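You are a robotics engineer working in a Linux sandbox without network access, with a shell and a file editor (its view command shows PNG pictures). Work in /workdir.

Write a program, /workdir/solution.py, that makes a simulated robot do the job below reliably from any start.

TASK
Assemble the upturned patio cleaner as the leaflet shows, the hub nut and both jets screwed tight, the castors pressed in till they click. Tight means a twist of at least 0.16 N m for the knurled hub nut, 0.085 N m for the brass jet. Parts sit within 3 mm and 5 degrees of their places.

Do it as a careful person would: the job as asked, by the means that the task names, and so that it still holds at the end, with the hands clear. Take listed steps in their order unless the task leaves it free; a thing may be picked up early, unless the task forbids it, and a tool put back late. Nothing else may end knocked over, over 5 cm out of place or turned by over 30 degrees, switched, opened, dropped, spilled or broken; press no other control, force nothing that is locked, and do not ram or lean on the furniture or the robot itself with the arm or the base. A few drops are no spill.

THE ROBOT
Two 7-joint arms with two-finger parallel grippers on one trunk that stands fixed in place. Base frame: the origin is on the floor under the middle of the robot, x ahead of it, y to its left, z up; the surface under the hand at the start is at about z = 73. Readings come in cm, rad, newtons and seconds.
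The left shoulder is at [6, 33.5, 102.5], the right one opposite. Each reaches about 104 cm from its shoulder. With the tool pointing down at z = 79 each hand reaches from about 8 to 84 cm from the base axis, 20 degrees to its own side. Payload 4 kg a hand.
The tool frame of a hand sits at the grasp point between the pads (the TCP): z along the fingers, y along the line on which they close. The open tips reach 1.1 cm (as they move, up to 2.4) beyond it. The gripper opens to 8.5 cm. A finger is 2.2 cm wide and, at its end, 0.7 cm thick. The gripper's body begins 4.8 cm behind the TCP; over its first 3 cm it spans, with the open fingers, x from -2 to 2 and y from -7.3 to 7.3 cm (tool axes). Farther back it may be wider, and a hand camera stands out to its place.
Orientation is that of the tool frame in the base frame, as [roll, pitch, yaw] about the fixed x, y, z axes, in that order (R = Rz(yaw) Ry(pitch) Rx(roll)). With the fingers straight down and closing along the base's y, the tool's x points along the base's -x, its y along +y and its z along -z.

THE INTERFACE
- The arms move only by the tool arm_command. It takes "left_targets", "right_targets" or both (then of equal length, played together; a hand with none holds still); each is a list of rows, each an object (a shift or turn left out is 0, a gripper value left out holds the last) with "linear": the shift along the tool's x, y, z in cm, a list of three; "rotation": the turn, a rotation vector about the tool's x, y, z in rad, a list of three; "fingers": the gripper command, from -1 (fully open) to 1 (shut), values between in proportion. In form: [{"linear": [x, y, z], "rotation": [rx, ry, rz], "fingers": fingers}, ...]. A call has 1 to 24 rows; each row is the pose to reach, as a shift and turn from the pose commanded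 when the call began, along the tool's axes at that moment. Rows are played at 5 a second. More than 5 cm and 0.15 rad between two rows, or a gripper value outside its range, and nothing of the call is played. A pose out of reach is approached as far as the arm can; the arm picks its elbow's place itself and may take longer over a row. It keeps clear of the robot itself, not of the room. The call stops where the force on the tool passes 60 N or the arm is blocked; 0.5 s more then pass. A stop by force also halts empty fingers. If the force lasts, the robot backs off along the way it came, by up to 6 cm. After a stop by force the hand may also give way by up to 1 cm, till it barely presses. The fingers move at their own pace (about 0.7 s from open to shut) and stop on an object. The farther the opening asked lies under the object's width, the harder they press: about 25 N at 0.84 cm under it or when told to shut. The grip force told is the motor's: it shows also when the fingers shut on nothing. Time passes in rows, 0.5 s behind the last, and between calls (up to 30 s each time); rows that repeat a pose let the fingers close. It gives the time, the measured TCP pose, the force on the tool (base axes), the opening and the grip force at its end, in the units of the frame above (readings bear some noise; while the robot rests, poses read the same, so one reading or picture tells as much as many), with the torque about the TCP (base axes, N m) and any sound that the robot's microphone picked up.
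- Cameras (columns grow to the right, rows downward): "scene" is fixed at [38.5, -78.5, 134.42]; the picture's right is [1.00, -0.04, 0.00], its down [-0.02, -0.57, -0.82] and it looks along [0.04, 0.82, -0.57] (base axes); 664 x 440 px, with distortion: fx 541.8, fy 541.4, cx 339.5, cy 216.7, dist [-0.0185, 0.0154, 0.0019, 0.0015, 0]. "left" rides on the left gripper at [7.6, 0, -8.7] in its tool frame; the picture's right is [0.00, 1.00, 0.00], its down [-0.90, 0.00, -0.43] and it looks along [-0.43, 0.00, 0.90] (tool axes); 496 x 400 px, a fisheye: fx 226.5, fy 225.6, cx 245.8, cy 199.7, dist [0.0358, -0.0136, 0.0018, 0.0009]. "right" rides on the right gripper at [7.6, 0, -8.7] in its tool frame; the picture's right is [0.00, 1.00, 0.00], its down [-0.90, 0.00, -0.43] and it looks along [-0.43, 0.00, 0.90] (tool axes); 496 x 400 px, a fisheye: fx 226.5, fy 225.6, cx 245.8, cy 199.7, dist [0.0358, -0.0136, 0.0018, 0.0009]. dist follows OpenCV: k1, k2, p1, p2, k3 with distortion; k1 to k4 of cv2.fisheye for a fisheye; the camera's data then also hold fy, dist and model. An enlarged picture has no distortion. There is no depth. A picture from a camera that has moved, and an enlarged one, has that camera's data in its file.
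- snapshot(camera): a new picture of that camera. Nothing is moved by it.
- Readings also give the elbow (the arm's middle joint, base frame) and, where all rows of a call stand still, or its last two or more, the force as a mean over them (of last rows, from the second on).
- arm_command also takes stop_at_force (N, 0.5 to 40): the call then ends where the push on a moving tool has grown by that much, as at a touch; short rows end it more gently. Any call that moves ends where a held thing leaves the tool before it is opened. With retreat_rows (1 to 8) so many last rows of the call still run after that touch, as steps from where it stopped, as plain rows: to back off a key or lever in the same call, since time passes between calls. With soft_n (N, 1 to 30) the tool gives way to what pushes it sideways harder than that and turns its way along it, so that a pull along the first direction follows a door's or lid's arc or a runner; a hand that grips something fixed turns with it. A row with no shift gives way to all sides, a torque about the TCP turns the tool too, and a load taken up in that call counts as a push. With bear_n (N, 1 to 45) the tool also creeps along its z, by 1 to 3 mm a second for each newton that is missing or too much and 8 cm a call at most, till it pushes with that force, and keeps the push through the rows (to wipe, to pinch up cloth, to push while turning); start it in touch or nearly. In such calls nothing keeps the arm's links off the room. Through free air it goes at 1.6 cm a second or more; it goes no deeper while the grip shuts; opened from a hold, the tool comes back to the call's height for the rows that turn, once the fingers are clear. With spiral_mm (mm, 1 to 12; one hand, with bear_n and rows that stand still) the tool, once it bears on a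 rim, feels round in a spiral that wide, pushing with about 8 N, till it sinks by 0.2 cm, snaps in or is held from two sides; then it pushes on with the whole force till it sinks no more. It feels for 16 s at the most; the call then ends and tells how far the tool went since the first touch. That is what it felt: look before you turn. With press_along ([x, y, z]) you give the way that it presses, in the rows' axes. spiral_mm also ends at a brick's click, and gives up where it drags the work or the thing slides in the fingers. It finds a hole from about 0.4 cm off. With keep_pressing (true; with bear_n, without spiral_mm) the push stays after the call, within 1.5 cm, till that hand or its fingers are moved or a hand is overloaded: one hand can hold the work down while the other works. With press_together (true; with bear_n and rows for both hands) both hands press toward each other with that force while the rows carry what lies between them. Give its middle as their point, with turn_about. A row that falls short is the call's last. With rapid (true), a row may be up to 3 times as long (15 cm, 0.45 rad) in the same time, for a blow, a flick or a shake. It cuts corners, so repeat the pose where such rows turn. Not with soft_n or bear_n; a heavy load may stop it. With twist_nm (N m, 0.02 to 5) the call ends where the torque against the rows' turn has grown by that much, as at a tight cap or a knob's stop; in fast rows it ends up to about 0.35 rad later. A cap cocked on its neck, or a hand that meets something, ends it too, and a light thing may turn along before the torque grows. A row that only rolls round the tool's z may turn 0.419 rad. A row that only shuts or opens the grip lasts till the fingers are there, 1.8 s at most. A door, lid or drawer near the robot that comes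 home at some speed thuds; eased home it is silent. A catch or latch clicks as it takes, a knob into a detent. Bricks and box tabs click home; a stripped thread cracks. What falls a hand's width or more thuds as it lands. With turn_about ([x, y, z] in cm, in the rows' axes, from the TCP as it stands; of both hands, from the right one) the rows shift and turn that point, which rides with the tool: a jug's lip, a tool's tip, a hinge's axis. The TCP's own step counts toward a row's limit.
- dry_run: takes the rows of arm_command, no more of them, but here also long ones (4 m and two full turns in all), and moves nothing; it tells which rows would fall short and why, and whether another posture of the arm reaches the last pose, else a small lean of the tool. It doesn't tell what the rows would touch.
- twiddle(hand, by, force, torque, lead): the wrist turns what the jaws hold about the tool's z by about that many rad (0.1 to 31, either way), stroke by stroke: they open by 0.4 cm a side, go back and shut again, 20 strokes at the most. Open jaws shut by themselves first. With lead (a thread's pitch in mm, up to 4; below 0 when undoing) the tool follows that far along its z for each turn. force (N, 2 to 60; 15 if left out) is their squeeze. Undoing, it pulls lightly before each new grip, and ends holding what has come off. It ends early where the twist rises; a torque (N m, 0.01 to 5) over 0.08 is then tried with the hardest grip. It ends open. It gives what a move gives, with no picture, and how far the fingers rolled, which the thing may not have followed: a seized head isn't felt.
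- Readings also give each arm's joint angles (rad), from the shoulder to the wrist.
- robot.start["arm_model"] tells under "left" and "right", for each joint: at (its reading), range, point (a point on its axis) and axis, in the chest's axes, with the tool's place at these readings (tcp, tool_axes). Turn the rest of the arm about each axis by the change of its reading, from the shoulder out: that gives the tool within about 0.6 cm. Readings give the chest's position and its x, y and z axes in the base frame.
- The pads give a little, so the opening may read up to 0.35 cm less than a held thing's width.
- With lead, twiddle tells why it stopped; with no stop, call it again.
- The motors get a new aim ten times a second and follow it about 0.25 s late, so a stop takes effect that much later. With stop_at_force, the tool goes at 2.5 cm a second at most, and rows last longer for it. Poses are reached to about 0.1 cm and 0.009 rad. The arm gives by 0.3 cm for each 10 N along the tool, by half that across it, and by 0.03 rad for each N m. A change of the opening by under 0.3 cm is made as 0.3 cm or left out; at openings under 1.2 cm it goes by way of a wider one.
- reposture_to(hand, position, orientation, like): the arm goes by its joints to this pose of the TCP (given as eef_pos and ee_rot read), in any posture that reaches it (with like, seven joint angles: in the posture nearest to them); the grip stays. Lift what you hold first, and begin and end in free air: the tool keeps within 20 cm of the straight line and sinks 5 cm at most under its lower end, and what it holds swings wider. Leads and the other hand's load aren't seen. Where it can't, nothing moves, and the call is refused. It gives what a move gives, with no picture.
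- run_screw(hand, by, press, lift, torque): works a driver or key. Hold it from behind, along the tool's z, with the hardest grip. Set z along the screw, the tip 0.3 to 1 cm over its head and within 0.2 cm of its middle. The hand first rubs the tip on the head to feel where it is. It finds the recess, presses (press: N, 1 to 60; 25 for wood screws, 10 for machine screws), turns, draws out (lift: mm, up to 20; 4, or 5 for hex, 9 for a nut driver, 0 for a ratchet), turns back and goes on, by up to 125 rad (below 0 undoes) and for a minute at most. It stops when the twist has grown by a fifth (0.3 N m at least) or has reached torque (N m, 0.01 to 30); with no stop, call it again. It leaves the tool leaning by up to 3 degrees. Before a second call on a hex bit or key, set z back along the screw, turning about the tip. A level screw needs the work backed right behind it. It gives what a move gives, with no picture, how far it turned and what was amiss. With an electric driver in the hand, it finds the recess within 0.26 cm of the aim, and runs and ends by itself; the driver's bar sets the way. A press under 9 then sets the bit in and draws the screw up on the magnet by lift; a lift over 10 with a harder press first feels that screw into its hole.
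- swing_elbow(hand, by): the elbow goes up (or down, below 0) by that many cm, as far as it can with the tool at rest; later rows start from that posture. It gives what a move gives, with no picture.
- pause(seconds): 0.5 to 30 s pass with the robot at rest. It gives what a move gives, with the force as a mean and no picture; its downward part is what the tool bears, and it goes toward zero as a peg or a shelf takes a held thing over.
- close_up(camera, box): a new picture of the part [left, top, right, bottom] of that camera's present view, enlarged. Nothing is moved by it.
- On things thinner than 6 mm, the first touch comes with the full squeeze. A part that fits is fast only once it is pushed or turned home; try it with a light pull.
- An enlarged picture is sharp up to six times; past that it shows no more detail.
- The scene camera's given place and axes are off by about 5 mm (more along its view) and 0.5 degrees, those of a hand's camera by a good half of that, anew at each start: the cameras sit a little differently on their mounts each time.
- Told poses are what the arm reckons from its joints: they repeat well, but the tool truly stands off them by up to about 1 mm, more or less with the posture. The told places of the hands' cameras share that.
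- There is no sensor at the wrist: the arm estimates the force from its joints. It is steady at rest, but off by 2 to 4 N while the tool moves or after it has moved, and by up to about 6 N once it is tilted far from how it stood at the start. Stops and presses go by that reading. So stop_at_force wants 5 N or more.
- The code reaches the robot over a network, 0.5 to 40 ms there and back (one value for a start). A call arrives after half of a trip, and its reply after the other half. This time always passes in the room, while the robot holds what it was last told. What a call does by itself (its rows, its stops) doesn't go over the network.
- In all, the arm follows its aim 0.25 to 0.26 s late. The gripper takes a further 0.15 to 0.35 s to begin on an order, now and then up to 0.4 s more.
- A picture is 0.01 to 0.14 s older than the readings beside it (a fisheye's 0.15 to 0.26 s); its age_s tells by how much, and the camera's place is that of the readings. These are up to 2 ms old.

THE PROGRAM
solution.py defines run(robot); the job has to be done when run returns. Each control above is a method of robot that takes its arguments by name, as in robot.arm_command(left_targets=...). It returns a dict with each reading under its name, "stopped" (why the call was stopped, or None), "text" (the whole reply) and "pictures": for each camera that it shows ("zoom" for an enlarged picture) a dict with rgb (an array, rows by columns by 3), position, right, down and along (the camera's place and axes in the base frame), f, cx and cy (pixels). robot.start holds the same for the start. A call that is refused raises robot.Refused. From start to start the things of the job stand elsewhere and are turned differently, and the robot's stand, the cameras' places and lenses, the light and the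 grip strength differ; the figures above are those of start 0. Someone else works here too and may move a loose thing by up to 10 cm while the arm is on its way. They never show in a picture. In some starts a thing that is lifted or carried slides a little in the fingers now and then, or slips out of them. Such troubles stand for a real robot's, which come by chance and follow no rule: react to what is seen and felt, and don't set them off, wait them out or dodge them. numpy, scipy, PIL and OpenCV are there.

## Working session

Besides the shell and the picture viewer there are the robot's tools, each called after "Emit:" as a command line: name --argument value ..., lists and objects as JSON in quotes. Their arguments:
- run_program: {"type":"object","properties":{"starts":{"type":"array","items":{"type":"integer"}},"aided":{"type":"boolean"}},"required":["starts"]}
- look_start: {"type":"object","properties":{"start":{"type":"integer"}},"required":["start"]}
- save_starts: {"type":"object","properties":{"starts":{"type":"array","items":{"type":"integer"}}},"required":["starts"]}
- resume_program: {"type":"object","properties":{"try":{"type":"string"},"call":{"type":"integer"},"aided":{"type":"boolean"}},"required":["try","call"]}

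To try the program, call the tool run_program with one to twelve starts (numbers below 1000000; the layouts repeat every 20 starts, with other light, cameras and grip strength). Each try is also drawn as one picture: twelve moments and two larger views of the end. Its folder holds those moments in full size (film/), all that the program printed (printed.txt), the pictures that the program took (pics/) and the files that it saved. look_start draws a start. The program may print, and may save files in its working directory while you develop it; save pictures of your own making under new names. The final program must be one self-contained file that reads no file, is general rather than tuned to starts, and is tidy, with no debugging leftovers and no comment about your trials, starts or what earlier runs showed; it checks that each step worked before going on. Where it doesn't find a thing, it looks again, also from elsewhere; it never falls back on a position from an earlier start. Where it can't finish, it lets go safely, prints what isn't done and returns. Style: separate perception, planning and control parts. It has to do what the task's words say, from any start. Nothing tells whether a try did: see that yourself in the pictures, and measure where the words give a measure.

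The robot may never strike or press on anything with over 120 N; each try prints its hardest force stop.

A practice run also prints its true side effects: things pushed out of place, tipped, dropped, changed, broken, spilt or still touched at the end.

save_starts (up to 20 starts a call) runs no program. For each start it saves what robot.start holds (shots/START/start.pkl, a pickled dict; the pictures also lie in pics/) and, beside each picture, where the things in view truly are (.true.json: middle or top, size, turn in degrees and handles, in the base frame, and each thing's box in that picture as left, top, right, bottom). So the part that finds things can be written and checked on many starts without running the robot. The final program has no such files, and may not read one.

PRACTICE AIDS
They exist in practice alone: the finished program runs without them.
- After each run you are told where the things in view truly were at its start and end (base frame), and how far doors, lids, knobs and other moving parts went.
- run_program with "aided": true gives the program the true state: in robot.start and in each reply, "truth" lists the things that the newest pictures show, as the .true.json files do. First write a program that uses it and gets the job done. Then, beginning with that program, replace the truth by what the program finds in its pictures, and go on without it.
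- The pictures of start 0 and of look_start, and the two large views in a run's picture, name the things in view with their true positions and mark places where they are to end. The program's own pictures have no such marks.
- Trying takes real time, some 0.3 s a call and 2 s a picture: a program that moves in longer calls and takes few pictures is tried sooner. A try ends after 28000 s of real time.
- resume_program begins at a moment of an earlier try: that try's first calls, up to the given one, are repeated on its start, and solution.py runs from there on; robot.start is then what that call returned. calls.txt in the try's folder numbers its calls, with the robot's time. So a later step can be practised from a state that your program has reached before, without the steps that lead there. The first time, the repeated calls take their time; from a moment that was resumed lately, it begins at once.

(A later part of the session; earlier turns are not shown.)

```bash
cd /workdir; cat src/f_kinematics* src/g_planning* src/h_control*
```

```text
# ======================================================================================
# Planning
# ======================================================================================

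class Kinematics:
    """One arm's joints. All methods work on many postures at once."""

    def __init__(self, model, chest):
        self.at = np.array(model["at"])
        self.limits = np.array(model["range"])
        self.points = apply(chest, model["point"])
        self.axes = unit(np.array(model["axis"])) @ chest[:3, :3].T
        self.tool = chest @ frame(model["tcp"], Rotation.from_matrix(np.transpose(model["tool_axes"])).as_matrix())
        self.easy = np.array([0.0, 0.6, -0.45, 1.6, 0.3, 1.1, 0.0])

    def forward(self, joints):
        """The tool's poses, and a point on each joint's axis with that axis."""
        count = len(joints)
        axes, origin = np.tile(np.eye(3), (count, 1, 1)), np.zeros((count, 3))
        points, directions = np.empty((count, 7, 3)), np.empty((count, 7, 3))
        for joint, (point, axis) in enumerate(zip(self.points, self.axes)):
            points[:, joint], directions[:, joint] = axes @ point + origin, axes @ axis
            angle = (joints[:, joint] - self.at[joint])[:, None, None]
            cross = np.cross(np.eye(3), axis)
            axes = axes @ (np.eye(3) + np.sin(angle) * cross + (1 - np.cos(angle)) * (cross @ cross))
            origin = points[:, joint] - axes @ point
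        poses = np.tile(np.eye(4), (count, 1, 1))
        poses[:, :3, :3], poses[:, :3, 3] = axes @ self.tool[:3, :3], axes @ self.tool[:3, 3] + origin
        return poses, points, directions

    def margin(self, joints):
        """How far the joint nearest its end is from it."""
        return np.minimum(joints - self.limits[:, 0], self.limits[:, 1] - joints).min(-1)

    def solve(self, targets, start=None):
        """Postures for these poses, and the joints' margins (below 0 where out of reach).

        With a start they are the postures nearest to it, else easy ones with the elbow up.
        """
        targets = np.asarray(targets)
        joints = np.tile(self.easy, (len(targets), 1)) if start is None else start + np.zeros((len(targets), 1))
        rounds = 36 if start is None else 10
        for remaining in range(rounds, 0, -1):
            poses, points, axes = self.forward(joints)
            error = np.c_[(targets[:, :3, 3] - poses[:, :3, 3]) / 30,
                          Rotation.from_matrix(targets[:, :3, :3] @ poses[:, :3, :3].transpose(0, 2, 1)).as_rotvec()]
            slopes = np.concatenate([np.cross(axes, poses[:, None, :3, 3] - points) / 30, axes], 2)
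            drift = np.zeros_like(joints)
            if start is None:
                drift[:, 6] = (error[:, 3:] * axes[:, 6]).sum(1)
                if remaining > 4:
                    squeeze = (np.maximum(self.limits[:, 0] + 0.5 - joints, 0)
                               - np.maximum(joints - self.limits[:, 1] + 0.5, 0))
                    drift += 0.9 * squeeze + (self.easy - joints) * (0, 0.1, 0.2, 0, 0.05, 0, 0)
            remainder = error - np.einsum("nj,njk->nk", drift, slopes)
            gram = slopes.transpose(0, 2, 1) @ slopes + 1e-3 * np.eye(6)
            step = drift + (slopes @ np.linalg.solve(gram, remainder[..., None]))[..., 0]
            joints[:, :6] += step[:, :6] / np.maximum(1, abs(step[:, :6]).max(1, keepdims=True) / 0.35)
            joints[:, 6] += step[:, 6]
            if start is None:
                joints[:, 6] = wrap(joints[:, 6])
        return joints, np.where(np.linalg.norm(error, axis=1) < 0.01, self.margin(joints), -1.0)




HOVER = 9.5
PAD_CLEARANCE = 0.16
WRIST = 31.0
EYE = (7.6, 0.0, -8.7)


@dataclasses.dataclass(eq=False)
class Goal:
    """A pose to leave a part in: on a seat, or on the table if there is none."""

    pose: np.ndarray
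    seat: Seat = None
    cost: float = 0.0


@dataclasses.dataclass(eq=False)
class Grasp:
    """The tool's pose in a part's frame, the part's width there, and how much wider the fingers open."""

    tool: np.ndarray
    width: float
    cost: float = 0.0
    spare: float = 1.4


@dataclasses.dataclass(eq=False)
class Move:
    arm: object
    part: Thing
    grasp: Grasp
    goal: Goal
    cost: float


def trailing_yaw(deck):
    """The castors' yaw in the deck's frame: along the bar, wheels to the right as in the leaflet."""
    return 0.0 if deck.pose[1, 0] > 0 else math.pi


def seat_goals(bench, seats):
    goals = []
    for seat in seats:
        for index, yaw in enumerate(yaws(2 if seat.kind is BAR else 24)):
            pose = bench.home(seat) @ turn(z=trailing_yaw(bench.deck)) @ yaw
            goals.append(Goal(pose, seat, 0.3 if seat.kind is CASTOR and index else 0.0))
    return goals


def pad_place(grip, axes, floors):
    """Where across and along the fingers the pads cover most of a grip's faces, and how well.

    axes is the tool's frame at the grip's middle; floors lists poses of the part with a height to stay above.
    """
    places = grid(span(-1.0, 1.0, 0.05), [0.0], span(-0.3, 1.6, 0.05))
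    corners = grid((-PAD_HALF_WIDTH, PAD_HALF_WIDTH), (-grip.width / 2 - 1.0, grip.width / 2 + 1.0), [0.0])
    for pose, floor in floors:
        places = places[apply(pose @ axes, places)[:, 2] + (corners @ (pose @ axes)[2, :3]).min() >= floor]
    if not len(places):
        return None, 0.0
    half_x, half_z = grip.patch
    faces = apply(inverse(axes) @ grip.place, grid(np.linspace(-half_x, half_x, 5), [0.0],
                                                   np.linspace(-half_z, half_z, 5)))
    inside = np.minimum(PAD_HALF_WIDTH - abs(faces[:, 0] - places[:, :1]), places[:, 2:] - faces[:, 2])
    cover = np.clip(inside + 0.1, 0, 0.7).mean(1) / 0.7 - 0.03 * abs(places[:, 0]) - 0.01 * places[:, 2]
    return places[cover.argmax()], cover.max()


def grasps(part, ground, goal):
    """The ways to hold a part that keep the pads clear where it lies and in the goal's attitude."""
    kind = part.kind
    floors = [(part.pose, ground + PAD_CLEARANCE), (goal, TABLE + PAD_CLEARANCE), (np.eye(4), kind.keep_off)]
    for grip, side in itertools.product(kind.grips, (1, -1)):
        across = side * (part.pose @ grip.place)[:3, 1]
        if abs(across[2]) > 0.4:
            continue
        down = unit(across * across[2] - UP)
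        upright = frame(apply(part.pose, grip.place[:3, 3]), np.c_[np.cross(across, down), across, down])
        for tilt in kind.tilts:
            axes = inverse(part.pose) @ upright @ turn(y=tilt)
            if (goal @ axes)[2, 2] > -0.5:
                continue
            place, cover = pad_place(grip, axes, floors)
            if cover > 0.15:
                tool = axes @ shift(*place) @ shift(z=-tip_depth(grip.width))
                yield Grasp(tool, grip.width, 2 * (1 - cover))


class Relief:
    """Heights over the table of what a hand has to keep off."""

    def __init__(self, things, clutter, spared=()):
        heights = np.zeros(MAP_SIZE, np.float32)
        for thing in things:
            points = apply(thing.pose, thing.kind.shape.cloud)
            np.maximum.at(heights, map_cells(points), (points[:, 2] - TABLE).astype(np.float32))
        self.everything = cv2.dilate(np.maximum(heights, clutter), disc(1.0 / MAP_CELL))
        for point in spared:
            cv2.circle(heights, tuple(int(cell) for cell in map_cells(point))[::-1], round(2.35 / MAP_CELL), 0.0, -1)
        self.tight = cv2.dilate(heights, disc(0.2 / MAP_CELL))
        self.roomy = cv2.dilate(heights, disc(0.8 / MAP_CELL))
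        self.clutter = cv2.dilate(clutter, disc(0.4 / MAP_CELL))

    def costs(self, points):
        """For each set of points: infinite if it touches something, else more the less room it has."""
        cells, heights = map_cells(points), points[..., 2] - TABLE
        tight, roomy, clutter = ((layer[cells] - heights).max(-1) for layer in (self.tight, self.roomy, self.clutter))
        return np.where(tight > -0.04, np.inf, 1.5 * np.clip(roomy, 0, 1) + 2.0 * np.clip(clutter, 0, 4))

    def headroom(self, points):
        return (points[..., 2] - TABLE - self.everything[map_cells(points)]).min()


def spread(poses, points):
    """The points as carried by each of the poses."""
    return points @ poses[:, :3, :3].transpose(0, 2, 1) + poses[:, None, :3, 3]


class Planner:
    """Chooses arms, grasps and ways for one state of the bench."""

    def __init__(self, bench, without=None, seats=()):
        self.bench = bench
        self.relief = Relief([thing for thing in bench.things if thing is not without], bench.clutter,
                             [bench.home(seat)[:3, 3] for seat in seats])
        self.placings = {}

    def costs(self, arm, tools, *gaps):
        """The cost of coming straight down to each of these tool poses; infinite where that can't be done."""
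        tools = np.array(tools)
        costs = self.relief.costs(spread(tools, hand_points(*(round(gap, 1) for gap in gaps))))
        wrists = tools[:, :3, 3] - WRIST * tools[:, :3, 2]
        costs[(wrists[:, 0] < 18) | (arm.sign * wrists[:, 1] < -36)] = np.inf
        free = np.flatnonzero(np.isfinite(costs))
        if len(free):
            above = shift(z=HOVER) @ tools[free]
            joints, margin = arm.kinematics.solve(above)
            margin = np.minimum(margin, arm.kinematics.solve(tools[free], joints)[1])
            eyes = spread(above, np.array([EYE]))[:, 0] - tools[free, :3, 3]
            steepness = np.arccos(unit(eyes)[:, 2])
            at_hand = [math.hypot(*way[:2]) < 1.5 and np.linalg.norm(way[3:]) < 0.14
                       for way in (difference(tool, arm.pose) for tool in tools[free])]
            costs[free] += (np.where(margin < 0.12, np.inf, 3 * np.maximum(0.5 - margin, 0))
                            + 0.5 * (1 + tools[free, 2, 2]) + 0.6 * np.maximum(steepness - 0.6, 0)
                            + 0.04 * abs(joints - arm.joints).sum(1) - 0.5 * np.array(at_hand)
                            + 0.01 * np.maximum(-arm.sign * wrists[free, 1], 0))
        return costs

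    def placing(self, arm, grasp, goals):
        """The best goal for a part held in this grasp, and its cost."""
        key = (arm.side, (grasp.tool.round(2) + 0.0).tobytes(), id(goals))
        if key not in self.placings:
            tools = [raised(goal.pose @ grasp.tool, goal.seat.slack if goal.seat else 0.0) for goal in goals]
            costs = self.costs(arm, tools, grasp.width, grasp.width + 1.0) + [goal.cost for goal in goals]
            self.placings[key] = (goals[costs.argmin()], costs.min(), goals)
        return self.placings[key][:2]

    def transfer(self, arms, part, goals):
        """The cheapest way to take a part to one of the goals in one go, or None."""
        options = list(grasps(part, self.bench.ground(part.middle), goals[0].pose))
        moves = []
        for arm, (spare, extra) in itertools.product(arms if options else (), ((1.4, 0.0), (0.7, 0.7))):
            if any(move.cost < 1.5 + extra for move in moves if move.arm is arm):
                continue
            width = max(grasp.width for grasp in options)
            costs = self.costs(arm, [part.pose @ grasp.tool for grasp in options], width, width + spare)
            costs += [grasp.cost + extra + 0.2 * arm.parked for grasp in options]
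            for index in np.argsort(costs)[:6]:
                if np.isfinite(costs[index]):
                    goal, cost = self.placing(arm, options[index], goals)
                    grasp = dataclasses.replace(options[index], spare=spare)
                    moves.append(Move(arm, part, grasp, goal, costs[index] + cost))
        return min((move for move in moves if np.isfinite(move.cost)), key=lambda move: move.cost, default=None)

    def free_spots(self, kind, near):
        """Places on the table with room for a part, the roomiest and nearest first."""
        room = cv2.distanceTransform((self.relief.everything == 0).astype(np.uint8), cv2.DIST_L2, 5) * MAP_CELL
        spots = grid(span(26, 64, 1.0), span(-32, 36, 1.0), [TABLE])
        spots = spots[room[map_cells(spots)] > kind.radius + 0.3]
        worth = np.minimum(room[map_cells(spots)], kind.radius + 4) - 0.05 * np.linalg.norm(spots - near, axis=1)
        chosen = []
        for spot in spots[np.argsort(-worth)]:
            if len(chosen) < 5 and all(np.linalg.norm(spot - other) > 10 for other in chosen):
                chosen.append(spot)
        return chosen

    def stopovers(self, arms, part, goals):
        """Poses on the table from which the part can go straight to a goal, each with the cost of that."""
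        likeness = [np.dot(rest[2, :3], part.pose[2, :3]) for rest in part.kind.rests]
        rests = [rest for rest, like in zip(part.kind.rests, likeness) if like > max(likeness) - 1e-6]
        found = []
        for spot in self.free_spots(part.kind, part.middle):
            for rest in rests[::math.ceil(len(rests) / 8)]:
                onward = self.transfer(arms, Thing(part.kind, shift(*spot) @ rest), goals)
                if onward:
                    found.append(Goal(onward.part.pose, cost=onward.cost))
            if len(found) >= 6:
                break
        return found

    def route(self, arm, target):
        """How far to rise before crossing to a pose, and the postures to cross through; None if out of reach."""
        points = np.vstack([hand_points(round(arm.gap, 1)), arm.load_points()])
        best = None
        for height in (0.0, 12.0, 17.0, 22.0, 28.0):
            rises = [max(0.0, TABLE + height - apply(pose, points)[:, 2].min()) for pose in (arm.pose, target)]
            start, start_margin = arm.kinematics.solve([raised(arm.pose, rises[0])], arm.joints)
            end, end_margin = arm.kinematics.solve([raised(target, rises[1])])
            if start_margin[0] < -0.3 or end_margin[0] < 0:
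                continue
            headroom = self.relief.headroom(spread(arm.kinematics.forward(np.linspace(start[0], end[0], 30))[0], points))
            ends = min(self.relief.headroom(apply(pose, points)) for pose in (arm.pose, target))
            if best is None or headroom > best[0] + 0.5:
                steps = max(1, math.ceil(abs(end - start)[0, :6].max() / 0.7))
                best = headroom, rises, np.linspace(start[0], end[0], steps + 1)[1:]
            if headroom > min(2.0, ends - 0.3):
                break
        return best and best[1:]


# ======================================================================================
# Control
# ======================================================================================

class Setback(Exception):
    """A step didn't go as planned. If the bench may have changed, it has to be looked over again."""

    def __init__(self, reason, changed=True):
        super().__init__(reason)
        self.changed = changed


class Link:
    """The robot's controls, its newest readings and the clicks heard."""

    def __init__(self, robot):
        self.robot = robot
        self.readings = robot.start
        self.still = False
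        self.clicks = 0

    def call(self, control, **arguments):
        try:
            reply = getattr(self.robot, control)(**arguments)
        except self.robot.Refused as refusal:
            raise Setback(f"{control} was refused: {refusal}", changed=False) from refusal
        if control != "close_up":
            self.readings, self.still = reply, control == "pause"
        self.clicks += any("heard" in line and ("snap" in line or "click" in line)
                           for line in reply["text"].splitlines())
        return reply


@dataclasses.dataclass(eq=False)
class Load:
    kind: Kind
    grasp: Grasp
    origin: np.ndarray


class Arm:
    """One arm with its gripper and camera."""

    def __init__(self, link, side):
        start = link.readings
        self.link, self.side, self.sign = link, side, 1 if side == "left" else -1
        chest = frame(start["chest position"], Rotation.from_matrix(np.transpose(start["chest axes"])).as_matrix())
        self.kinematics = Kinematics(start["arm_model"][side], chest)
        self.lens = start["pictures"][side]
        self.camera = inverse(self.pose) @ camera_pose(self.lens)
        self.mount, self.mount_match = np.eye(4), 0.0
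        self.load = None
        self.parked = False

    def reading(self, name):
        return self.link.readings[f"{self.side}_{name}"]

    @property
    def pose(self):
        return frame(self.reading("eef_pos"), Rotation.from_euler("xyz", self.reading("ee_rot")).as_matrix())

    @property
    def joints(self):
        return np.array(self.reading("joint angles"))

    @property
    def gap(self):
        return self.reading("finger_gap")

    @property
    def held(self):
        """The part in the fingers, where it is believed to be."""
        return Thing(self.load.kind, self.pose @ inverse(self.load.grasp.tool))

    def load_points(self):
        if self.load is None:
            return np.zeros((0, 3))
        return apply(inverse(self.load.grasp.tool), self.load.kind.shape.cloud[::7])

    def move(self, control, **arguments):
        """Make a call that moves this arm, and notice if its load is gone."""
        reply = self.link.call(control, **arguments)
        self.parked = False
        if self.load and self.gap < self.load.grasp.width - 0.7:
            name, self.load = self.load.kind.name, None
            raise Setback(f"the {name} left the fingers")
        return reply

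    def play(self, rows, **options):
        return self.move("arm_command", **{f"{self.side}_targets": rows}, **options)

    def line(self, target, step=2.5, touch=None):
        """Go straight to a pose; tells whether a touch of that many newtons, or anything else, stopped it."""
        options = {"stop_at_force": touch} if touch else {}
        for _ in range(8):
            way = inverse(self.pose) @ target
            linear, spin = way[:3, 3], rotation_vector(way)
            count = max(1, math.ceil(max(np.linalg.norm(linear) / step, np.linalg.norm(spin) / 0.12)))
            rows = [{"linear": (linear * share).tolist(), "rotation": (spin * share).tolist()}
                    for share in np.arange(1, min(count, 23) + 1) / count]
            if self.play(rows + rows[-1:], **options)["stopped"]:
                return True
            if count <= 23:
                break
        return False

    def reach(self, target, step=2.5, touch=12.0):
        """Go straight to a pose through what should be free air."""
        for _ in range(2):
            if self.line(target, step, touch):
                raise Setback(f"the {self.side} hand was stopped: {self.link.readings['stopped']}")
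            if distance(self.pose, target) < 0.25:
                break
        if distance(self.pose, target) > 0.6:
            raise Setback(f"the {self.side} hand fell short", changed=False)

    def rise(self, height):
        if height > 0.05:
            self.line(raised(self.pose, height), 2.0)

    def cross(self, rises, postures, target):
        """Follow a planned route: up, through the postures, and down to the pose."""
        self.rise(rises[0])
        poses = [*self.kinematics.forward(postures)[0][:-1], raised(target, rises[1])]
        for pose, joints in zip(poses, postures):
            reply = self.move("reposture_to", hand=self.side, position=pose[:3, 3].tolist(), like=joints.tolist(),
                              orientation=Rotation.from_matrix(pose[:3, :3]).as_euler("xyz").tolist())
            if reply["stopped"]:
                raise Setback(f"the {self.side} arm was stopped: {reply['stopped']}")
        if rises[1] > 0:
            self.reach(target)

    def set_gap(self, gap):
        if gap > self.gap + 0.3:
            self.load = None
        if abs(gap - self.gap) > 0.2:
            self.play([{"fingers": float(np.clip(1 - 2 * gap / OPEN, -1, 1))}] * 2)

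    def bear(self, force, rows, spiral=None):
        """Push straight down with this force, first feeling round for a hole if a spiral's width is given."""
        options = {"spiral_mm": spiral} if spiral else {}
        return self.play([{"linear": [0.0, 0.0, 0.0]}] * rows, bear_n=force,
                         press_along=(-self.pose[2, :3]).tolist(), **options)

    def twiddle(self, angle, twist):
        """Screw what is between the fingers by up to this angle; tells whether the twist was reached."""
        self.load = None
        reply = self.move("twiddle", hand=self.side, by=angle, torque=twist, lead=math.copysign(THREAD_LEAD_MM, angle))
        return "rose to the torque" in (reply["stopped"] or "")

    def look(self, point, radius, covers=()):
        """An enlarged picture of what lies within a radius of a point."""
        if not self.link.still:
            self.link.call("pause", seconds=0.5)
        local = apply(inverse(self.pose @ self.camera @ self.mount), point)
        middle = (self.lens["cx"], self.lens["cy"]) + self.lens["f"] * unit(local[:2]) * math.acos(unit(local)[2])
        half = max(30.0, self.lens["f"] * math.atan2(radius, np.linalg.norm(local)))
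        size = np.array(self.lens["rgb"].shape[1::-1])
        middle = np.clip(middle, half, size - half)
        box = [int(value) for value in (*(middle - half), *(middle + half))]
        picture = self.link.call("close_up", camera=self.side, box=box)["pictures"]["zoom"]
        return View(picture, self.mount, [*covers, *(apply(self.pose, corners) for corners in finger_corners(self.gap))])

    def calibrate(self):
        """Find how the camera sits on the hand from pictures of the open fingers."""
        views = [self.look(apply(self.pose, (0, side * 4.6, 0.3)), 2.6) for side in (-1, 1)]
        for view in views:
            view.pose = view.pose @ inverse(self.mount)
            view.clear[3:-3, 3:-3] = 1
        mount, score = find_mount(views, self.pose)
        if score > self.mount_match:
            self.mount, self.mount_match = mount, score
```

```bash
cd /workdir; cat src/i_task*
```

```text
# ======================================================================================
# The job
# ======================================================================================

SURVEY_HEIGHT = 98.0
STATIONS = {"left": [(35, 31), (59, 31), (59, 11), (35, 11)], "right": [(35, -28), (59, -28), (59, -9), (35, -9)]}
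SURVEY_SHIFTS = [(0, 0), (-3, 4), (-1, -4)]
SETBACKS_ALLOWED = 4


class Job:
    def __init__(self, robot):
        self.link = Link(robot)
        self.arms = [Arm(self.link, side) for side in STATIONS]
        self.bench = Bench()
        self.done = set()
        self.touched_up = set()
        self.clicks_before = {}
        self.surveys = 0

    # Getting about

    def park(self, arm):
        if not arm.parked:
            self.cross(arm, pointing_down((32, arm.sign * 50, 104), math.pi))
            arm.parked = True

    def cross(self, arm, target):
        route = Planner(self.bench).route(arm, target)
        if route is None:
            raise Setback(f"the {arm.side} arm can't reach its pose", changed=False)
        arm.cross(*route, target)

    def lift(self, arm):
        """Rise until the hand and its load are above the deck and all on it."""
        points = np.vstack([hand_points(round(arm.gap, 1)), arm.load_points()])
        arm.rise(TABLE + HOVER - apply(arm.pose, points)[:, 2].min())

    def travel(self, arm, target):
        """Go to a pose over the table, with the other arm out of the way."""
        for other in self.arms:
            if other is not arm:
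                self.lift(other)
                self.park(other)
        if math.hypot(*difference(arm.pose, target)[:2]) < 1.5 and angle_between(arm.pose, target) < 0.2:
            arm.reach(target)
            return
        self.lift(arm)
        points = np.vstack([hand_points(round(arm.gap, 1)), arm.load_points()])
        spare = max(0.0, TABLE + HOVER - apply(target, points)[:, 2].min())
        self.cross(arm, raised(target, spare))
        if spare > 0.3:
            arm.reach(target)

    # Looking

    def survey(self):
        """Look over the whole table, each time from other places."""
        offset = SURVEY_SHIFTS[self.surveys % len(SURVEY_SHIFTS)]
        self.surveys += 1
        wide, close = [], []
        for arm in sorted(self.arms, key=lambda arm: arm.parked):
            for station in STATIONS[arm.side]:
                below = np.r_[np.add(station, offset), TABLE]
                self.travel(arm, pointing_down((below[0] - EYE[0], below[1], SURVEY_HEIGHT), math.pi))
                arm.set_gap(OPEN)
                if arm.mount_match < 0.88:
                    arm.calibrate()
                wide.append(arm.look(below, 18.5))
                close += [arm.look(below + corner, 9.0) for corner in grid((-6.5, 6.5), (-5.5, 5.5), [0.0])]
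        missing = [seat.kind for step in STEPS for seat in step if seat not in self.bench.fitted]
        if not self.bench.update(wide, close, {kind: missing.count(kind) for kind in missing}):
            raise Setback("the deck isn't to be seen")

    def look_at_part(self, arm, part):
        """Bring a loose part's pose up to date from where the hand is."""
        kind = part.kind
        view = arm.look(part.middle, kind.radius + 1.8)
        screens = [thing.screen for thing in self.bench.things if thing is not part and thing.away(part.middle) < 20]
        seen = settle(kind, part.pose, [view], screens, (0.2, 0.12, 0.07, 0.04, 0.025, 0.02))
        if seen.score < 0.55:
            tile = np.r_[part.middle[:2], self.bench.ground(part.middle)]
            seen = surest([seen, *search(kind, [view], [tile], 1.5, screens)])
        if seen.score < 0.42:
            raise Setback(f"the {kind.name} isn't where it was seen")
        part.pose, part.score = seen.pose, seen.score

    def look_in_hand(self, arm):
        held = arm.held
        seen = find_held(held.kind, held.pose, arm.pose, arm.look(held.middle, min(held.kind.radius + 1.0, 6.0)))
        if seen.score < 0.35:
            raise Setback(f"the {held.kind.name} can't be made out in the fingers", changed=False)
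        arm.load.grasp.tool = inverse(seen.pose) @ arm.pose

    def look_at_seat(self, arm, seat):
        """Bring the deck's pose up to date, as this arm sees it at a seat; gives the close picture."""
        bench = self.bench
        screens = [arm.held.screen] if arm.load else []
        if not bench.follow_deck(arm.look((bench.deck.pose + bench.home(seat))[:3, 3] / 2, 14.0), screens):
            raise Setback("the deck isn't where it was seen")
        view = arm.look(bench.home(seat)[:3, 3] + UP, 3.8)
        screens.append((Shape(BOWL), bench.deck.pose))
        if seat in bench.fitted:
            screens.append(bench.part_on(seat).screen)
        place = bench.place(seat)[:3, 3]
        for reach in (0.3, 1.0):
            pose, score = find_near(bench.assembly(seat), bench.deck.pose, place, view, screens, reach)
            if score > 0.4:
                bench.deck.pose = shift(*apply(pose, place) - bench.home(seat)[:3, 3]) @ bench.deck.pose
                bench.vote_on_key(pose, view, screens)
                return view
            if seat in bench.fitted:
                return view
        raise Setback(f"the {seat.kind.name}'s seat can't be made out")

    def inspect(self, arm, seat):
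        """Look how the part stands on its seat, and note that; gives its height over its place."""
        bench = self.bench
        view = self.look_at_seat(arm, seat)
        screens = [(Shape(BOWL, *bench.assembly(seat).solids), bench.deck.pose)]
        seen = find_seated(seat, bench.home(seat), heading(bench.fitted.pop(seat)[:3, 0]), view, screens)
        if seen.score < 0.4:
            raise Setback(f"the {seat.kind.name} isn't on its seat")
        stance = inverse(bench.home(seat)) @ seen.pose
        if math.hypot(*stance[:2, 3]) > 0.35 or stance[2, 3] > seat.slack + 0.35 or lean(stance) > 0.15:
            bench.loose.append(seen)
            raise Setback(f"the {seat.kind.name} doesn't sit right", changed=False)
        yaw = 0.0 if seat.kind is BAR else heading(stance[:3, 0])
        bench.fitted[seat] = shift(z=np.clip(stance[2, 3], 0, seat.slack)) @ turn(z=yaw)
        return stance[2, 3]

    # Handling

    def choose(self, seats):
        """A loose part for one of these seats, and the goals of its next move."""
        parts = [part for part in self.bench.loose if part.kind is seats[0].kind]
        if not parts:
            raise Setback(f"no {seats[0].kind.name} is to be seen")
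        goals = seat_goals(self.bench, seats)
        planners = [(Planner(self.bench, part, seats), part) for part in parts]
        options = [(planner.transfer(self.arms, part, goals), goals) for planner, part in planners]
        for planner, part in planners:
            if not any(move and move.cost < 4.5 for move, _ in options):
                stops = planner.stopovers(self.arms, part, goals)
                options.append((stops and planner.transfer(self.arms, part, stops), stops))
        options = [(move, goals) for move, goals in options if move]
        if not options:
            raise Setback(f"there is no way to take the {seats[0].kind.name}")
        return min(options, key=lambda option: option[0].cost)

    def pick(self, move, goals, seats):
        """Close in on a part, looking on the way, and take it."""
        arm, part = move.arm, move.part
        heights = [HOVER, 3.0]
        for _ in range(6):
            aimed = part.pose @ move.grasp.tool
            self.travel(arm, raised(aimed, heights[0]))
            arm.set_gap(OPEN if heights.pop(0) == HOVER else move.grasp.width + move.grasp.spare)
            self.look_at_part(arm, part)
            move = Planner(self.bench, part, seats).transfer([arm], part, goals)
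            if move is None:
                raise Setback(f"the {part.kind.name} lies otherwise than planned for", changed=False)
            tool = part.pose @ move.grasp.tool
            if distance(tool, aimed) > 1.5 or angle_between(tool, aimed) > 0.2:
                heights = [HOVER, 3.0]
            if not heights:
                break
        else:
            raise Setback(f"the {part.kind.name} doesn't look the same twice")
        arm.set_gap(move.grasp.width + move.grasp.spare)
        arm.reach(raised(tool, 2.0))
        if arm.line(tool, 0.4, touch=7.0):
            if distance(arm.pose, tool) > 0.35:
                raise Setback(f"a finger met something at the {part.kind.name}")
            arm.line(raised(arm.pose, 0.15))
        grasp = dataclasses.replace(move.grasp, tool=inverse(part.pose) @ arm.pose)
        arm.set_gap(0.0)
        if not -0.45 < arm.gap - grasp.width < 0.3:
            raise Setback(f"the fingers missed the {part.kind.name}")
        grasp.tool = shift(*grasp.tool[:3, 1] * np.dot(
            part.kind.grips[0].place[:3, 3] - grasp.tool[:3, 3], grasp.tool[:3, 1])) @ grasp.tool
        self.bench.loose.remove(part)
        arm.load = Load(part.kind, grasp, part.pose)
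        self.lift(arm)
        return arm

    def let_go(self, arm):
        """Open the fingers a little, and rise clear of the part."""
        arm.set_gap(arm.gap + 1.1)
        arm.rise(4.0)

    def lay_down(self, arm, goals):
        """Put the held part on the table, in one of these poses if it can be."""
        goal, cost = Planner(self.bench).placing(arm, arm.load.grasp, goals)
        pose = goal.pose if np.isfinite(cost) else arm.load.origin
        self.travel(arm, raised(pose @ arm.load.grasp.tool, 2.0))
        arm.line(raised(pose @ arm.load.grasp.tool, -0.05), 0.2, touch=6.0)
        self.bench.loose.append(arm.held)
        self.let_go(arm)

    def aim(self, arm, seats):
        """Carry the held part to just over a seat, looking at both on the way; gives the goal."""
        def best_goal():
            goal, cost = Planner(self.bench, seats=seats).placing(arm, arm.load.grasp, seat_goals(self.bench, seats))
            if not np.isfinite(cost):
                raise Setback(f"the {arm.load.kind.name} can't be fitted as it is held", changed=False)
            return goal

        goal, near = best_goal(), False
        for _ in range(6):
            seats = [goal.seat]
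            aimed = goal.pose @ arm.load.grasp.tool
            self.travel(arm, raised(aimed, goal.seat.entry + 2.0 if near else TABLE + HOVER - goal.pose[2, 3]))
            self.look_in_hand(arm)
            self.look_at_seat(arm, goal.seat)
            goal = best_goal()
            tool = goal.pose @ arm.load.grasp.tool
            if near and distance(tool, aimed) < 0.4 and angle_between(tool, aimed) < 0.1:
                return goal
            near = distance(tool, aimed) < 1.5 and angle_between(tool, aimed) < 0.2
        raise Setback(f"the {arm.load.kind.name} can't be lined up with its seat", changed=False)

    def insert(self, arm, seats):
        """Set the held part on one of the seats, as far as it goes without fastening, and let go."""
        goal = self.aim(arm, seats)
        seat, home = goal.seat, goal.pose @ arm.load.grasp.tool

        def height():
            return arm.pose[2, 3] - home[2, 3] - seat.slack

        self.clicks_before[seat] = self.link.clicks
        arm.reach(raised(home, seat.entry + 0.35), 1.0)
        arm.line(raised(home, seat.slack - 0.15), 0.1 if seat.twist else 0.25, touch=6.0)
        if not seat.twist:
            for spiral in (None, 4.0, 4.0, 4.0):
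                if height() > 0.3:
                    arm.bear(9.0, 3 if spiral else 14, spiral)
            if height() > 0.3:
                raise Setback(f"the {seat.kind.name} doesn't go onto its seat", changed=False)
            if seat.kind is not CASTOR:
                arm.bear(15.0, 8)
        self.bench.fitted[seat] = inverse(self.bench.home(seat)) @ arm.held.pose
        self.let_go(arm)
        return seat

    def come_over(self, seat, tools, *gaps):
        """Bring a hand over a fitted part, above the cheapest of these tool poses; gives the arm and its index."""
        planner = Planner(self.bench, seats=[seat])
        costs = np.array([planner.costs(arm, tools, *gaps) + arm.parked for arm in self.arms])
        if not np.isfinite(costs.min()):
            raise Setback(f"no hand can get at the {seat.kind.name}", changed=False)
        side, index = np.unravel_index(costs.argmin(), costs.shape)
        self.travel(self.arms[side], raised(tools[index], 5.0))
        return self.arms[side], index

    def screw(self, seat):
        """Screw a part down until its twist is reached."""
        bench, width = self.bench, seat.kind.grips[0].width
        height = (0.9 if seat.kind is JET else 0.4) + tip_depth(width)

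        def tools():
            yaw = heading(bench.part_on(seat).pose[:3, 0])
            return [pointing_down(bench.home(seat)[:3, 3] + height * UP, yaw + side * math.pi / 3) for side in range(6)]

        for _ in range(6):
            arm, _ = self.come_over(seat, tools(), width, width + 1.2)
            self.inspect(arm, seat)
            tool = min(tools(), key=lambda tool: angle_between(tool, arm.pose))
            arm.set_gap(width + 1.2)
            arm.reach(raised(tool, 2.5))
            for _ in range(3):
                arm.reach(frame(tool[:3, 3], arm.pose), 0.5, touch=8.0)
                tight = arm.twiddle(7.0, seat.twist) and arm.twiddle(1.0, seat.twist)
                arm.set_gap(width + 1.2)
                if tight:
                    break
            arm.rise(5.0)
            if self.inspect(arm, seat) < 0.22 and tight:
                return
        raise Setback(f"the {seat.kind.name} doesn't screw down", changed=False)

    def swivel(self, seat):
        """Turn a castor that stands in its socket, by its wheel's faces, till it trails as the leaflet shows."""
        bench, width = self.bench, 1.26

        def tool(yaw):
            pose = bench.part_on(seat).pose
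            return pointing_down(pose[:3, 3] + (WHEEL[2, 3] + 0.7 + tip_depth(width)) * UP, heading(pose[:3, 0]) + yaw)

        def error():
            return wrap(trailing_yaw(bench.deck) - heading(bench.fitted[seat][:3, 0]))

        for _ in range(3):
            if abs(error()) < 0.05:
                return
            arm, side = self.come_over(seat, [tool(0.0), tool(math.pi)], width + 1.2)
            self.inspect(arm, seat)
            start, sweep = tool(side * math.pi), error()
            room = arm.kinematics.limits[6] - arm.joints[6]
            sweep = np.clip(sweep, 0.15 - room[1], -0.15 - room[0])
            arm.set_gap(width + 1.2)
            arm.reach(raised(start, 1.5))
            arm.reach(start, 0.5, touch=8.0)
            arm.set_gap(width - 0.3)
            for _ in range(2):
                arm.line(arm.pose @ turn(z=-sweep / 2), touch=15.0)
            bench.fitted[seat] = bench.fitted[seat] @ turn(z=sweep)
            self.let_go(arm)
            self.inspect(arm, seat)

    def press(self, seat):
        """Press a castor's wheel with the shut fingers until it clicks."""
        def tool(yaw):
            top = apply(self.bench.part_on(seat).pose, (-0.6, 0, WHEEL[2, 3] + 1.5))
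            return pointing_down(top + tip_depth(0.0) * UP, yaw)

        angles = np.arange(12) * math.pi / 6
        arm, index = self.come_over(seat, [raised(tool(yaw), 0.2) for yaw in angles], 0.0)
        arm.set_gap(4.0)
        self.inspect(arm, seat)
        for force in (30.0, 37.0, 44.0):
            arm.set_gap(0.0)
            arm.reach(raised(tool(angles[index]), 0.6), 1.0)
            arm.line(raised(tool(angles[index]), -0.3), 0.15, touch=6.0)
            arm.bear(force, 16)
            arm.reach(raised(tool(angles[index]), 5.0), touch=None)
            arm.set_gap(4.0)
            if self.inspect(arm, seat) < 0.25 and self.link.clicks > self.clicks_before[seat]:
                return
        raise Setback("the castor doesn't click", changed=False)

    def centre_bar(self, seat):
        """Shut the fingers on the bar's tube where it should be, which takes up its play on the key."""
        bench = self.bench

        def tools():
            middle = bench.deck.pose @ seat.place
            return [pointing_down(apply(middle, (x, 0, 0.1 + tip_depth(1.0))), heading(middle[:3, 0]) + yaw)
                    for x in (-5.0, 5.0) for yaw in (0.0, math.pi)]

        for _ in range(2):
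            if abs(bench.bar_play) < 0.025:
                return
            arm, index = self.come_over(seat, [raised(tool, 1.5) for tool in tools()], 3.2)
            arm.set_gap(3.2)
            self.look_at_seat(arm, seat)
            arm.reach(raised(tools()[index], 2.5))
            arm.reach(tools()[index], 0.5, touch=8.0)
            arm.set_gap(0.9)
            self.let_go(arm)
            self.lift(arm)
            self.look_at_seat(arm, seat)

    # The steps

    def once(self, touch_up, seat):
        """Make one attempt at something that the job can do without."""
        if seat not in self.touched_up:
            self.touched_up.add(seat)
            touch_up(seat)

    def advance(self, step):
        """Do the next piece of work on one of the leaflet's steps."""
        started = [seat for seat in step if seat in self.bench.fitted and seat not in self.done]
        if not started:
            seats = [seat for seat in step if seat not in self.done]
            move, goals = self.choose(seats)
            arm = self.pick(move, goals, seats)
            if move.goal.seat is None:
                self.lay_down(arm, goals)
                return
            started = [self.insert(arm, seats)]
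            self.inspect(arm, started[0])
        seat = started[0]
        if seat.twist:
            self.screw(seat)
            if seat.kind is JET and self.done.union([seat]).issuperset(step):
                self.once(self.centre_bar, STEPS[2][0])
        elif seat.kind is CASTOR:
            self.once(self.swivel, seat)
            self.press(seat)
        self.done.add(seat)
        print(f"Fitted: {seat.kind.name}")

    def free_hands(self):
        """Put down whatever is held, and raise both hands."""
        for arm in self.arms:
            if arm.load:
                self.lift(arm)
                kind = arm.load.kind
                spots = Planner(self.bench).free_spots(kind, arm.load.origin[:3, 3])
                goals = [Goal(shift(*spot) @ rest) for spot in spots[:3] for rest in kind.rests[::3]]
                self.lay_down(arm, goals or [Goal(arm.load.origin)])
            elif arm.pose[2, 3] < TABLE + HOVER and arm.gap > 0.5:
                arm.set_gap(arm.gap + 0.6)
            self.lift(arm)

    def work(self, stale=True):
        """Take the steps in their order, recovering from setbacks while there is hope."""
        upset = False
        for step in STEPS:
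            setbacks = 0
            for _ in range(8 * len(step) + SETBACKS_ALLOWED):
                if self.done.issuperset(step) or setbacks > SETBACKS_ALLOWED:
                    break
                try:
                    if upset:
                        self.free_hands()
                    if stale:
                        self.survey()
                    stale = upset = False
                    self.advance(step)
                except Setback as setback:
                    print(f"Setback: {setback}")
                    setbacks, upset, stale = setbacks + 1, True, stale or setback.changed
            if not self.done.issuperset(step):
                return

    def finish(self):
        """Leave the hands empty and clear, and tell what isn't done."""
        for tidy in (self.free_hands, *(functools.partial(self.park, arm) for arm in self.arms)):
            try:
                tidy()
            except Setback as setback:
                print(f"Setback: {setback}")
        missing = [seat.kind.name for step in STEPS for seat in step if seat not in self.done]
        print(f"Not done: {', '.join(missing)}" if missing else "The patio cleaner is assembled.")


def run(robot):
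    job = Job(robot)
    try:
        job.work()
    finally:
        job.finish()
```

```bash
cd /workdir; cat dev/hooks.py; cat tools/build.sh tools/pl.py tools/res.py tools/sub.py tools/lg.sh; ls runs tools dev
```

```text
# ---- development hooks ----
import time as _time, pickle as _pickle, builtins as _b, os as _os
np.set_printoptions(suppress=True, precision=2, linewidth=200)
_J = {}
_log = open('log.txt', 'w')
def _say(*a):
    j = _J.get('job'); _b.print(f"[{_J.get('n',0)} {j.link.readings['clock'] if j else 0:.0f}s c{_time.process_time()-_J.setdefault('t0',_time.process_time()):.0f}]", *a, file=_log, flush=True)
def print(*a):
    _say('***', *a)
    if 'Fitted' not in a[0] and _J.get('said') != a: _b.print(f"[{_J.get('n',0)}]", *a)
    _J['said'] = a
def _wrap(owner, name, after):
    f = getattr(owner, name) if owner is not None else globals()[name]
    def g(*a, **k):
        r = f(*a, **k); after(r, *a, **k); return r
    if owner is None: globals()[name] = g
    else: setattr(owner, name, g)
def _draw(tag, view, shape, pose, screens=()):
    im = np.ascontiguousarray(view.rgb[:, :, ::-1]).copy()
    p, _ = visible_edges(shape, pose, view, 0.1, screens)
    for u in view.project(apply(pose, p)) if len(p) else (): cv2.circle(im, (int(round(u[0])), int(round(u[1]))), 1, (0, 255, 255), -1)
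    cv2.putText(im, f"{_J.get('n',0)} {tag}", (3, 14), 0, .5, (255, 0, 255), 1)
    cv2.imwrite(f"v{_J.get('n',0):04d}_{tag.split()[0]}.jpg", im, [1, 80])
def _init(r, job, robot): _J['job'] = job
_wrap(Job, '__init__', _init)
_T = {}
def _truth(r):
    j = _J.get('job')
    for t in r.get('truth') or ():
        p = t.get('centre'); n = t['name']
        if p is None or not any(w in n for w in ('deck', 'bearing', 'collar', 'spray', 'hub nut', 'castor', 'brass jet')): continue
        if j and any(a.load and np.linalg.norm(a.held.middle - p) < 2.5 for a in j.arms): continue
        L = _T.setdefault(n, []); p = np.array(p)
        if not any(np.linalg.norm(p - q) < 0.35 for q in L):
            L.append(p)
            if _J.get('n', 0) > 66: _say('   TRUE', n, p, t.get('yaw'), 'tilt', t.get('tilt'))
def _call(r, link, control, **k):
    _J['n'] = _J.get('n', 0) + 1
    _truth(r)
    extra = [l for l in r['text'].split('\n') if not l.startswith(('left_', 'right_', 'clock', 'chest')) and 'joints allow' not in l and l.strip()]
    side = k.get('hand') or ('left' if 'left_targets' in k else 'right')
    if control == 'twiddle' or 'bear_n' in k or (control != 'close_up' and (r.get('stopped') or any('heard' in l for l in extra))):
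        _say('  ', control, {a: b for a, b in k.items() if a in ('bear_n', 'spiral_mm', 'stop_at_force', 'by')}, r[side + '_eef_pos'], 'F', r[side + '_wrist_force'], 'gap', r[side + '_finger_gap'], ' | '.join(extra)[:330])
_wrap(Link, 'call', _call)
def _update(r, b, wide, close, wanted):
    _say('survey', r, 'votes', round(b.key_votes, 2), *[f"\n      {t.kind.name} {t.middle[0]:.1f},{t.middle[1]:.1f},{t.middle[2]:.1f} {math.degrees(heading(t.pose[:3,0])):.0f} s{t.score:.2f}" for t in b.things if t.score != 1])
    _pickle.dump(dict(things=[(t.kind.name, t.pose, t.score) for t in b.things], clutter=b.clutter.astype(np.float16), mounts={a.side: a.mount for a in _J['job'].arms}), open(f"bench{_J['n']}.pkl", 'wb'))
_wrap(Bench, 'update', _update)
_wrap(Arm, 'calibrate', lambda r, a: _say('mount', a.side, difference(a.mount, np.eye(4))[:3], round(a.mount_match, 2)))
def _tilt(T): return f"tilt {math.degrees(math.acos(-T[2,2])):.0f}{'u' if T[2,0]>0 else 'd'} camyaw {math.degrees(heading(T[:3,0])):.0f}"
def _choose(r, job, seats):
    m = r[0]; _say('CHOOSE', m.part.kind.name, m.part.middle, m.arm.side, f'cost {m.cost:.2f} grasp {m.grasp.cost:.2f} spare {m.grasp.spare}', 'pick', _tilt(m.part.pose @ m.grasp.tool), 'place', _tilt(m.goal.pose @ m.grasp.tool), m.goal.pose[:3, 3], 'seat' if m.goal.seat else 'STOPOVER')
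_wrap(Job, 'choose', _choose)
_last = {}
def _look(r, arm, *a, **k): _last['view'] = r
_wrap(Arm, 'look', _look)
_lap = Job.look_at_part
def _look_at_part(job, arm, part):
    before = part.pose.copy()
    try: _lap(job, arm, part)
    finally:
        _say(' part', part.kind.name, f's{part.score:.2f}', difference(part.pose @ shift(*part.kind.middle), before @ shift(*part.kind.middle))); _draw('part ' + part.kind.name, _last['view'], part.kind.shape, part.pose)
Job.look_at_part = _look_at_part
def _held(r, kind, expected, tool, view):
    d = difference(inverse(tool) @ r.pose @ shift(*kind.middle), inverse(tool) @ expected @ shift(*kind.middle))
    _say(' held', f's{r.score:.2f}', d, 'gap', [a.gap for a in _J['job'].arms if a.load]); _draw(f'held {r.score:.2f}', view, kind.shape, r.pose)
_wrap(None, 'find_held', _held)
def _near(r, shape, expected, pivot, view, screens, reach):
    _say(' seat', f's{r[1]:.2f}', difference(r[0] @ shift(*pivot), expected @ shift(*pivot)), f'deckz {r[0][2,3]:.2f}', _J.get('deck', '')); _draw(f'seat {r[1]:.2f}', view, shape, r[0], screens)
_wrap(None, 'find_near', _near)
_fd = Bench.follow_deck
def _follow(b, view, screens):
    before = b.deck.pose.copy(); r = _fd(b, view, screens)
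    _J['deck'] = f'| deck s{b.deck.score:.2f} {difference(b.deck.pose, before)[[0,1,2,5]]} play {math.degrees(b.bar_play):.1f}'
    if b.deck.score < 0.5: _draw(f'deck {b.deck.score:.2f}', view, Shape(BOWL, *b.assembly().solids), b.deck.pose, screens); _say(_J['deck'])
    return r
Bench.follow_deck = _follow
def _seated(r, seat, home, yaw, view, screens):
    st = inverse(home) @ r.pose
    _say(' stance', seat.kind.name, st[:3, 3], f'lean {lean(st):.3f} yaw {math.degrees(heading(st[:3,0])):.0f} s{r.score:.2f}'); _draw('stance', view, seat.kind.shape, r.pose, screens)
_wrap(None, 'find_seated', _seated)
_lg = Job.let_go
def _let_go(job, arm):
    if arm.load:
        for seat, p in job.bench.fitted.items():
            if seat not in job.done: _say(' release', p[:3, 3], 'F', arm.reading('wrist_force'))
    _lg(job, arm)
Job.let_go = _let_go
_SEATS = [s for st in STEPS for s in st]
_KINDS = {k.name: k for k in (DECK, RACK, BEARING, COLLAR, BAR, NUT, JET, CASTOR)}
def _dump(job):
    b = job.bench; ix = _SEATS.index
    if b.deck is None: return
    _pickle.dump(dict(things=[(t.kind.name, t.pose, float(t.score)) for t in [b.deck, *b.rack, *b.loose]], clutter=b.clutter[::2, ::2].astype(np.float16),
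        mounts={a.side: a.mount for a in job.arms}, parked={a.side: a.parked for a in job.arms}, fitted={ix(s): p for s, p in b.fitted.items()}, done=[ix(s) for s in job.done],
        votes=b.key_votes, play=b.bar_play, start=_J.get('start')), open(f"state{_J['n']}.pkl", 'wb'))
def _restore(job, d):
    b = job.bench; b.clutter = d['clutter'].astype(np.float32).repeat(2, 0).repeat(2, 1); b.key_votes = d['votes']; b.bar_play = d['play']
    for name, pose, score in d['things']:
        t = Thing(_KINDS[name], pose, score)
        if t.kind is DECK: b.deck = t
        elif t.kind is RACK: b.rack = [t]
        else: b.loose.append(t)
    b.fitted = {_SEATS[i]: p for i, p in d['fitted'].items()}; job.done = {_SEATS[i] for i in d['done']}
    for a in job.arms: a.mount, a.mount_match, a.parked = d['mounts'][a.side], 1.0, d['parked'][a.side]
_adv = Job.advance
def _advance(job, step):
    _dump(job); return _adv(job, step)
Job.advance = _advance
def _keep_start(r, job, robot):
    s = dict(robot.start); s.pop('truth', None)
    s['pictures'] = {k: {**p, 'rgb': np.zeros((*p['rgb'].shape[:2], 0), np.uint8)} for k, p in s['pictures'].items()}
    _J['start'] = s
_wrap(Job, '__init__', _keep_start)
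_lc = Link.call
def _link_call(link, control, **k):
    try: return _lc(link, control, **k)
    except Setback:
        if control == 'reposture_to': _say('  REFUSED', np.array(k['position']), np.array(k['orientation']), 'like', np.array(k.get('like', 0)), 'from', link.readings[k['hand'] + '_joint angles'], link.readings[k['hand'] + '_eef_pos'])
        raise
Link.call = _link_call
cd /workdir; cat src/*.py > solution.py; [ "$1" = final ] || cat dev/hooks.py >> solution.py; [ -n "$2" ] && cat $2 >> solution.py; python3 -c "import ast;ast.parse(open('solution.py').read())"; wc -l solution.py
import sys,glob,pickle,types,time,math,numpy as np
sys.path.insert(0,'/workdir/tools')
np.set_printoptions(suppress=True,precision=2,linewidth=200)
M=types.ModuleType('sol'); sys.modules['sol']=M
for f in sorted(glob.glob('/workdir/src/*.py')): exec(compile(open(f).read(),f,'exec'),M.__dict__)
globals().update({k:v for k,v in M.__dict__.items() if not k.startswith('__')})
KINDS={k.name:k for k in M.__dict__.values() if isinstance(k,Kind) and k is not ROUND_OF_DECK}
def job(run,n=None):
    s=int(run.split('start')[1])%20
    fs=sorted(glob.glob(f'/workdir/runs/{run}/bench*.pkl'),key=lambda f:int(f.split('bench')[1][:-4]))
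    f=fs[0] if n is None else min(fs,key=lambda f:abs(int(f.split('bench')[1][:-4])-n))
    d=pickle.load(open(f,'rb'))
    J=Job(types.SimpleNamespace(start=pickle.load(open(f'/workdir/shots/{s}/start.pkl','rb'))))
    b=J.bench; b.clutter=d['clutter'].astype(np.float32)
    for name,pose,score in d['things']:
        t=Thing(KINDS[name],pose,score)
        if name=='deck': b.deck=t
        elif name=='castor rack': b.rack=[t]
        elif score==1:
            seat=min((s for st in STEPS for s in st if s.kind is t.kind),key=lambda s:distance(b.home(s),pose))
            b.fitted[seat]=inverse(b.home(seat))@pose; J.done.add(seat)
        else: b.loose.append(t)
    for a in J.arms: a.mount=d['mounts'][a.side]
    return J
def tl(T): return f"tilt {math.degrees(math.acos(np.clip(-T[2,2],-1,1))):.0f}{'u' if T[2,0]>0 else 'd'} yaw {math.degrees(heading(T[:3,0])):.0f}"
# res.py RUN N [body.py] : build a solution that resumes from stateN.pkl (or the bench pkl before N)
import sys,glob,pickle,base64,zlib,os,numpy as np
run,n=sys.argv[1],int(sys.argv[2]); D=f'/workdir/runs/{run}/'
num=lambda f,t:int(f.split(t)[-1][:-4])
fs=[f for f in glob.glob(D+'state*.pkl') if num(f,'state')<=n]
if fs: d=pickle.load(open(max(fs,key=lambda f:num(f,'state')),'rb'))
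else:
    sys.path.insert(0,'/workdir/tools'); import pl
    k=max(num(f,'bench') for f in glob.glob(D+'bench*.pkl') if num(f,'bench')<=n); J=pl.job(run,k); b=J.bench
    S=[s for st in pl.STEPS for s in st]; s=dict(J.link.readings); s.pop('truth',None)
    s['pictures']={k:{**p,'rgb':np.zeros((*p['rgb'].shape[:2],0),np.uint8)} for k,p in s['pictures'].items()}
    d=dict(things=[(t.kind.name,t.pose,float(t.score)) for t in [b.deck,*b.rack,*b.loose]],clutter=b.clutter[::2,::2].astype(np.float16),mounts={a.side:a.mount for a in J.arms},parked={a.side:False for a in J.arms},fitted={S.index(s):p for s,p in b.fitted.items()},done=[S.index(s) for s in J.done],votes=1,play=0,start=s)
body=open(sys.argv[3]).read() if len(sys.argv)>3 else 'def body(job):\n    try: job.work(False)\n    finally: job.finish()\n'
open('/tmp/extra.py','w').write(f'''
import base64 as _64, zlib as _z
_D = _pickle.loads(_z.decompress(_64.b64decode({base64.b64encode(zlib.compress(pickle.dumps(d)))!r})))
{body}
def run(robot):
    import types
    now = robot.start
    job = Job(types.SimpleNamespace(start=_D['start']))
    job.link.robot = robot; job.link.readings = now if 'left_eef_pos' in now else robot.pause(seconds=0.5)
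    _J['n'] = {n}
    _restore(job, _D)
    body(job)
''')
os.system('sh /workdir/tools/build.sh dev /tmp/extra.py')
def sub(path,*pairs):
    import glob
    path=glob.glob(f'/workdir/src/{path}_*.py')[0] if len(path)==1 else path
    s=open(path).read()
    for a,b in zip(pairs[::2],pairs[1::2]):
        assert s.count(a)==1,(s.count(a),a)
        s=s.replace(a,b)
    open(path,'w').write(s)
# lg.sh DIR FROM TO
awk -v a=$2 -v b=$3 '{ if (match($0,/^\[[0-9]+/)) n=substr($0,2,RLENGTH-1)+0; if (n>=a && n<=b) print }' /workdir/runs/$1/log.txt | sed 's/stopped in row \([0-9]*\) ([a-z]* hand): the force on the tool changed.*/TOUCH r\1/; s/the twist at the wrist rose to the torque asked for/TIGHT/; s/arm_command //; s/stop_at_force/sf/; s/ \+/ /g; s/ [0-9]*s c[-0-9]*\]/]/' | cut -c1-${4:-200}
dev:
base.py
builders.py
bundle.py
e1.py
hooks.py
measure.py
model0.py
mounts3.pkl
off.py
x.py

runs:
002_start0
003_start0
004_start0
005_start0
006_start0
007_start0
008_start0
009_start0
010_start0
011_start0
012_start0
013_start0
014_start1
014_start10
014_start2
014_start3
014_start4
014_start5
014_start6
014_start7
014_start8
014_start9
015_start0
016_start0
016_start1
016_start2
016_start3
016_start4
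016_start5
017_start0
017_start1
017_start2
017_start4
017_start6
017_start7
017_start8
017_start9
018_start4

tools:
build.sh
crop.py
dv.py
geo.py
last.sh
lay.py
lg.sh
logs.py
mont.py
pl.py
res.py
sheet.py
sub.py
```

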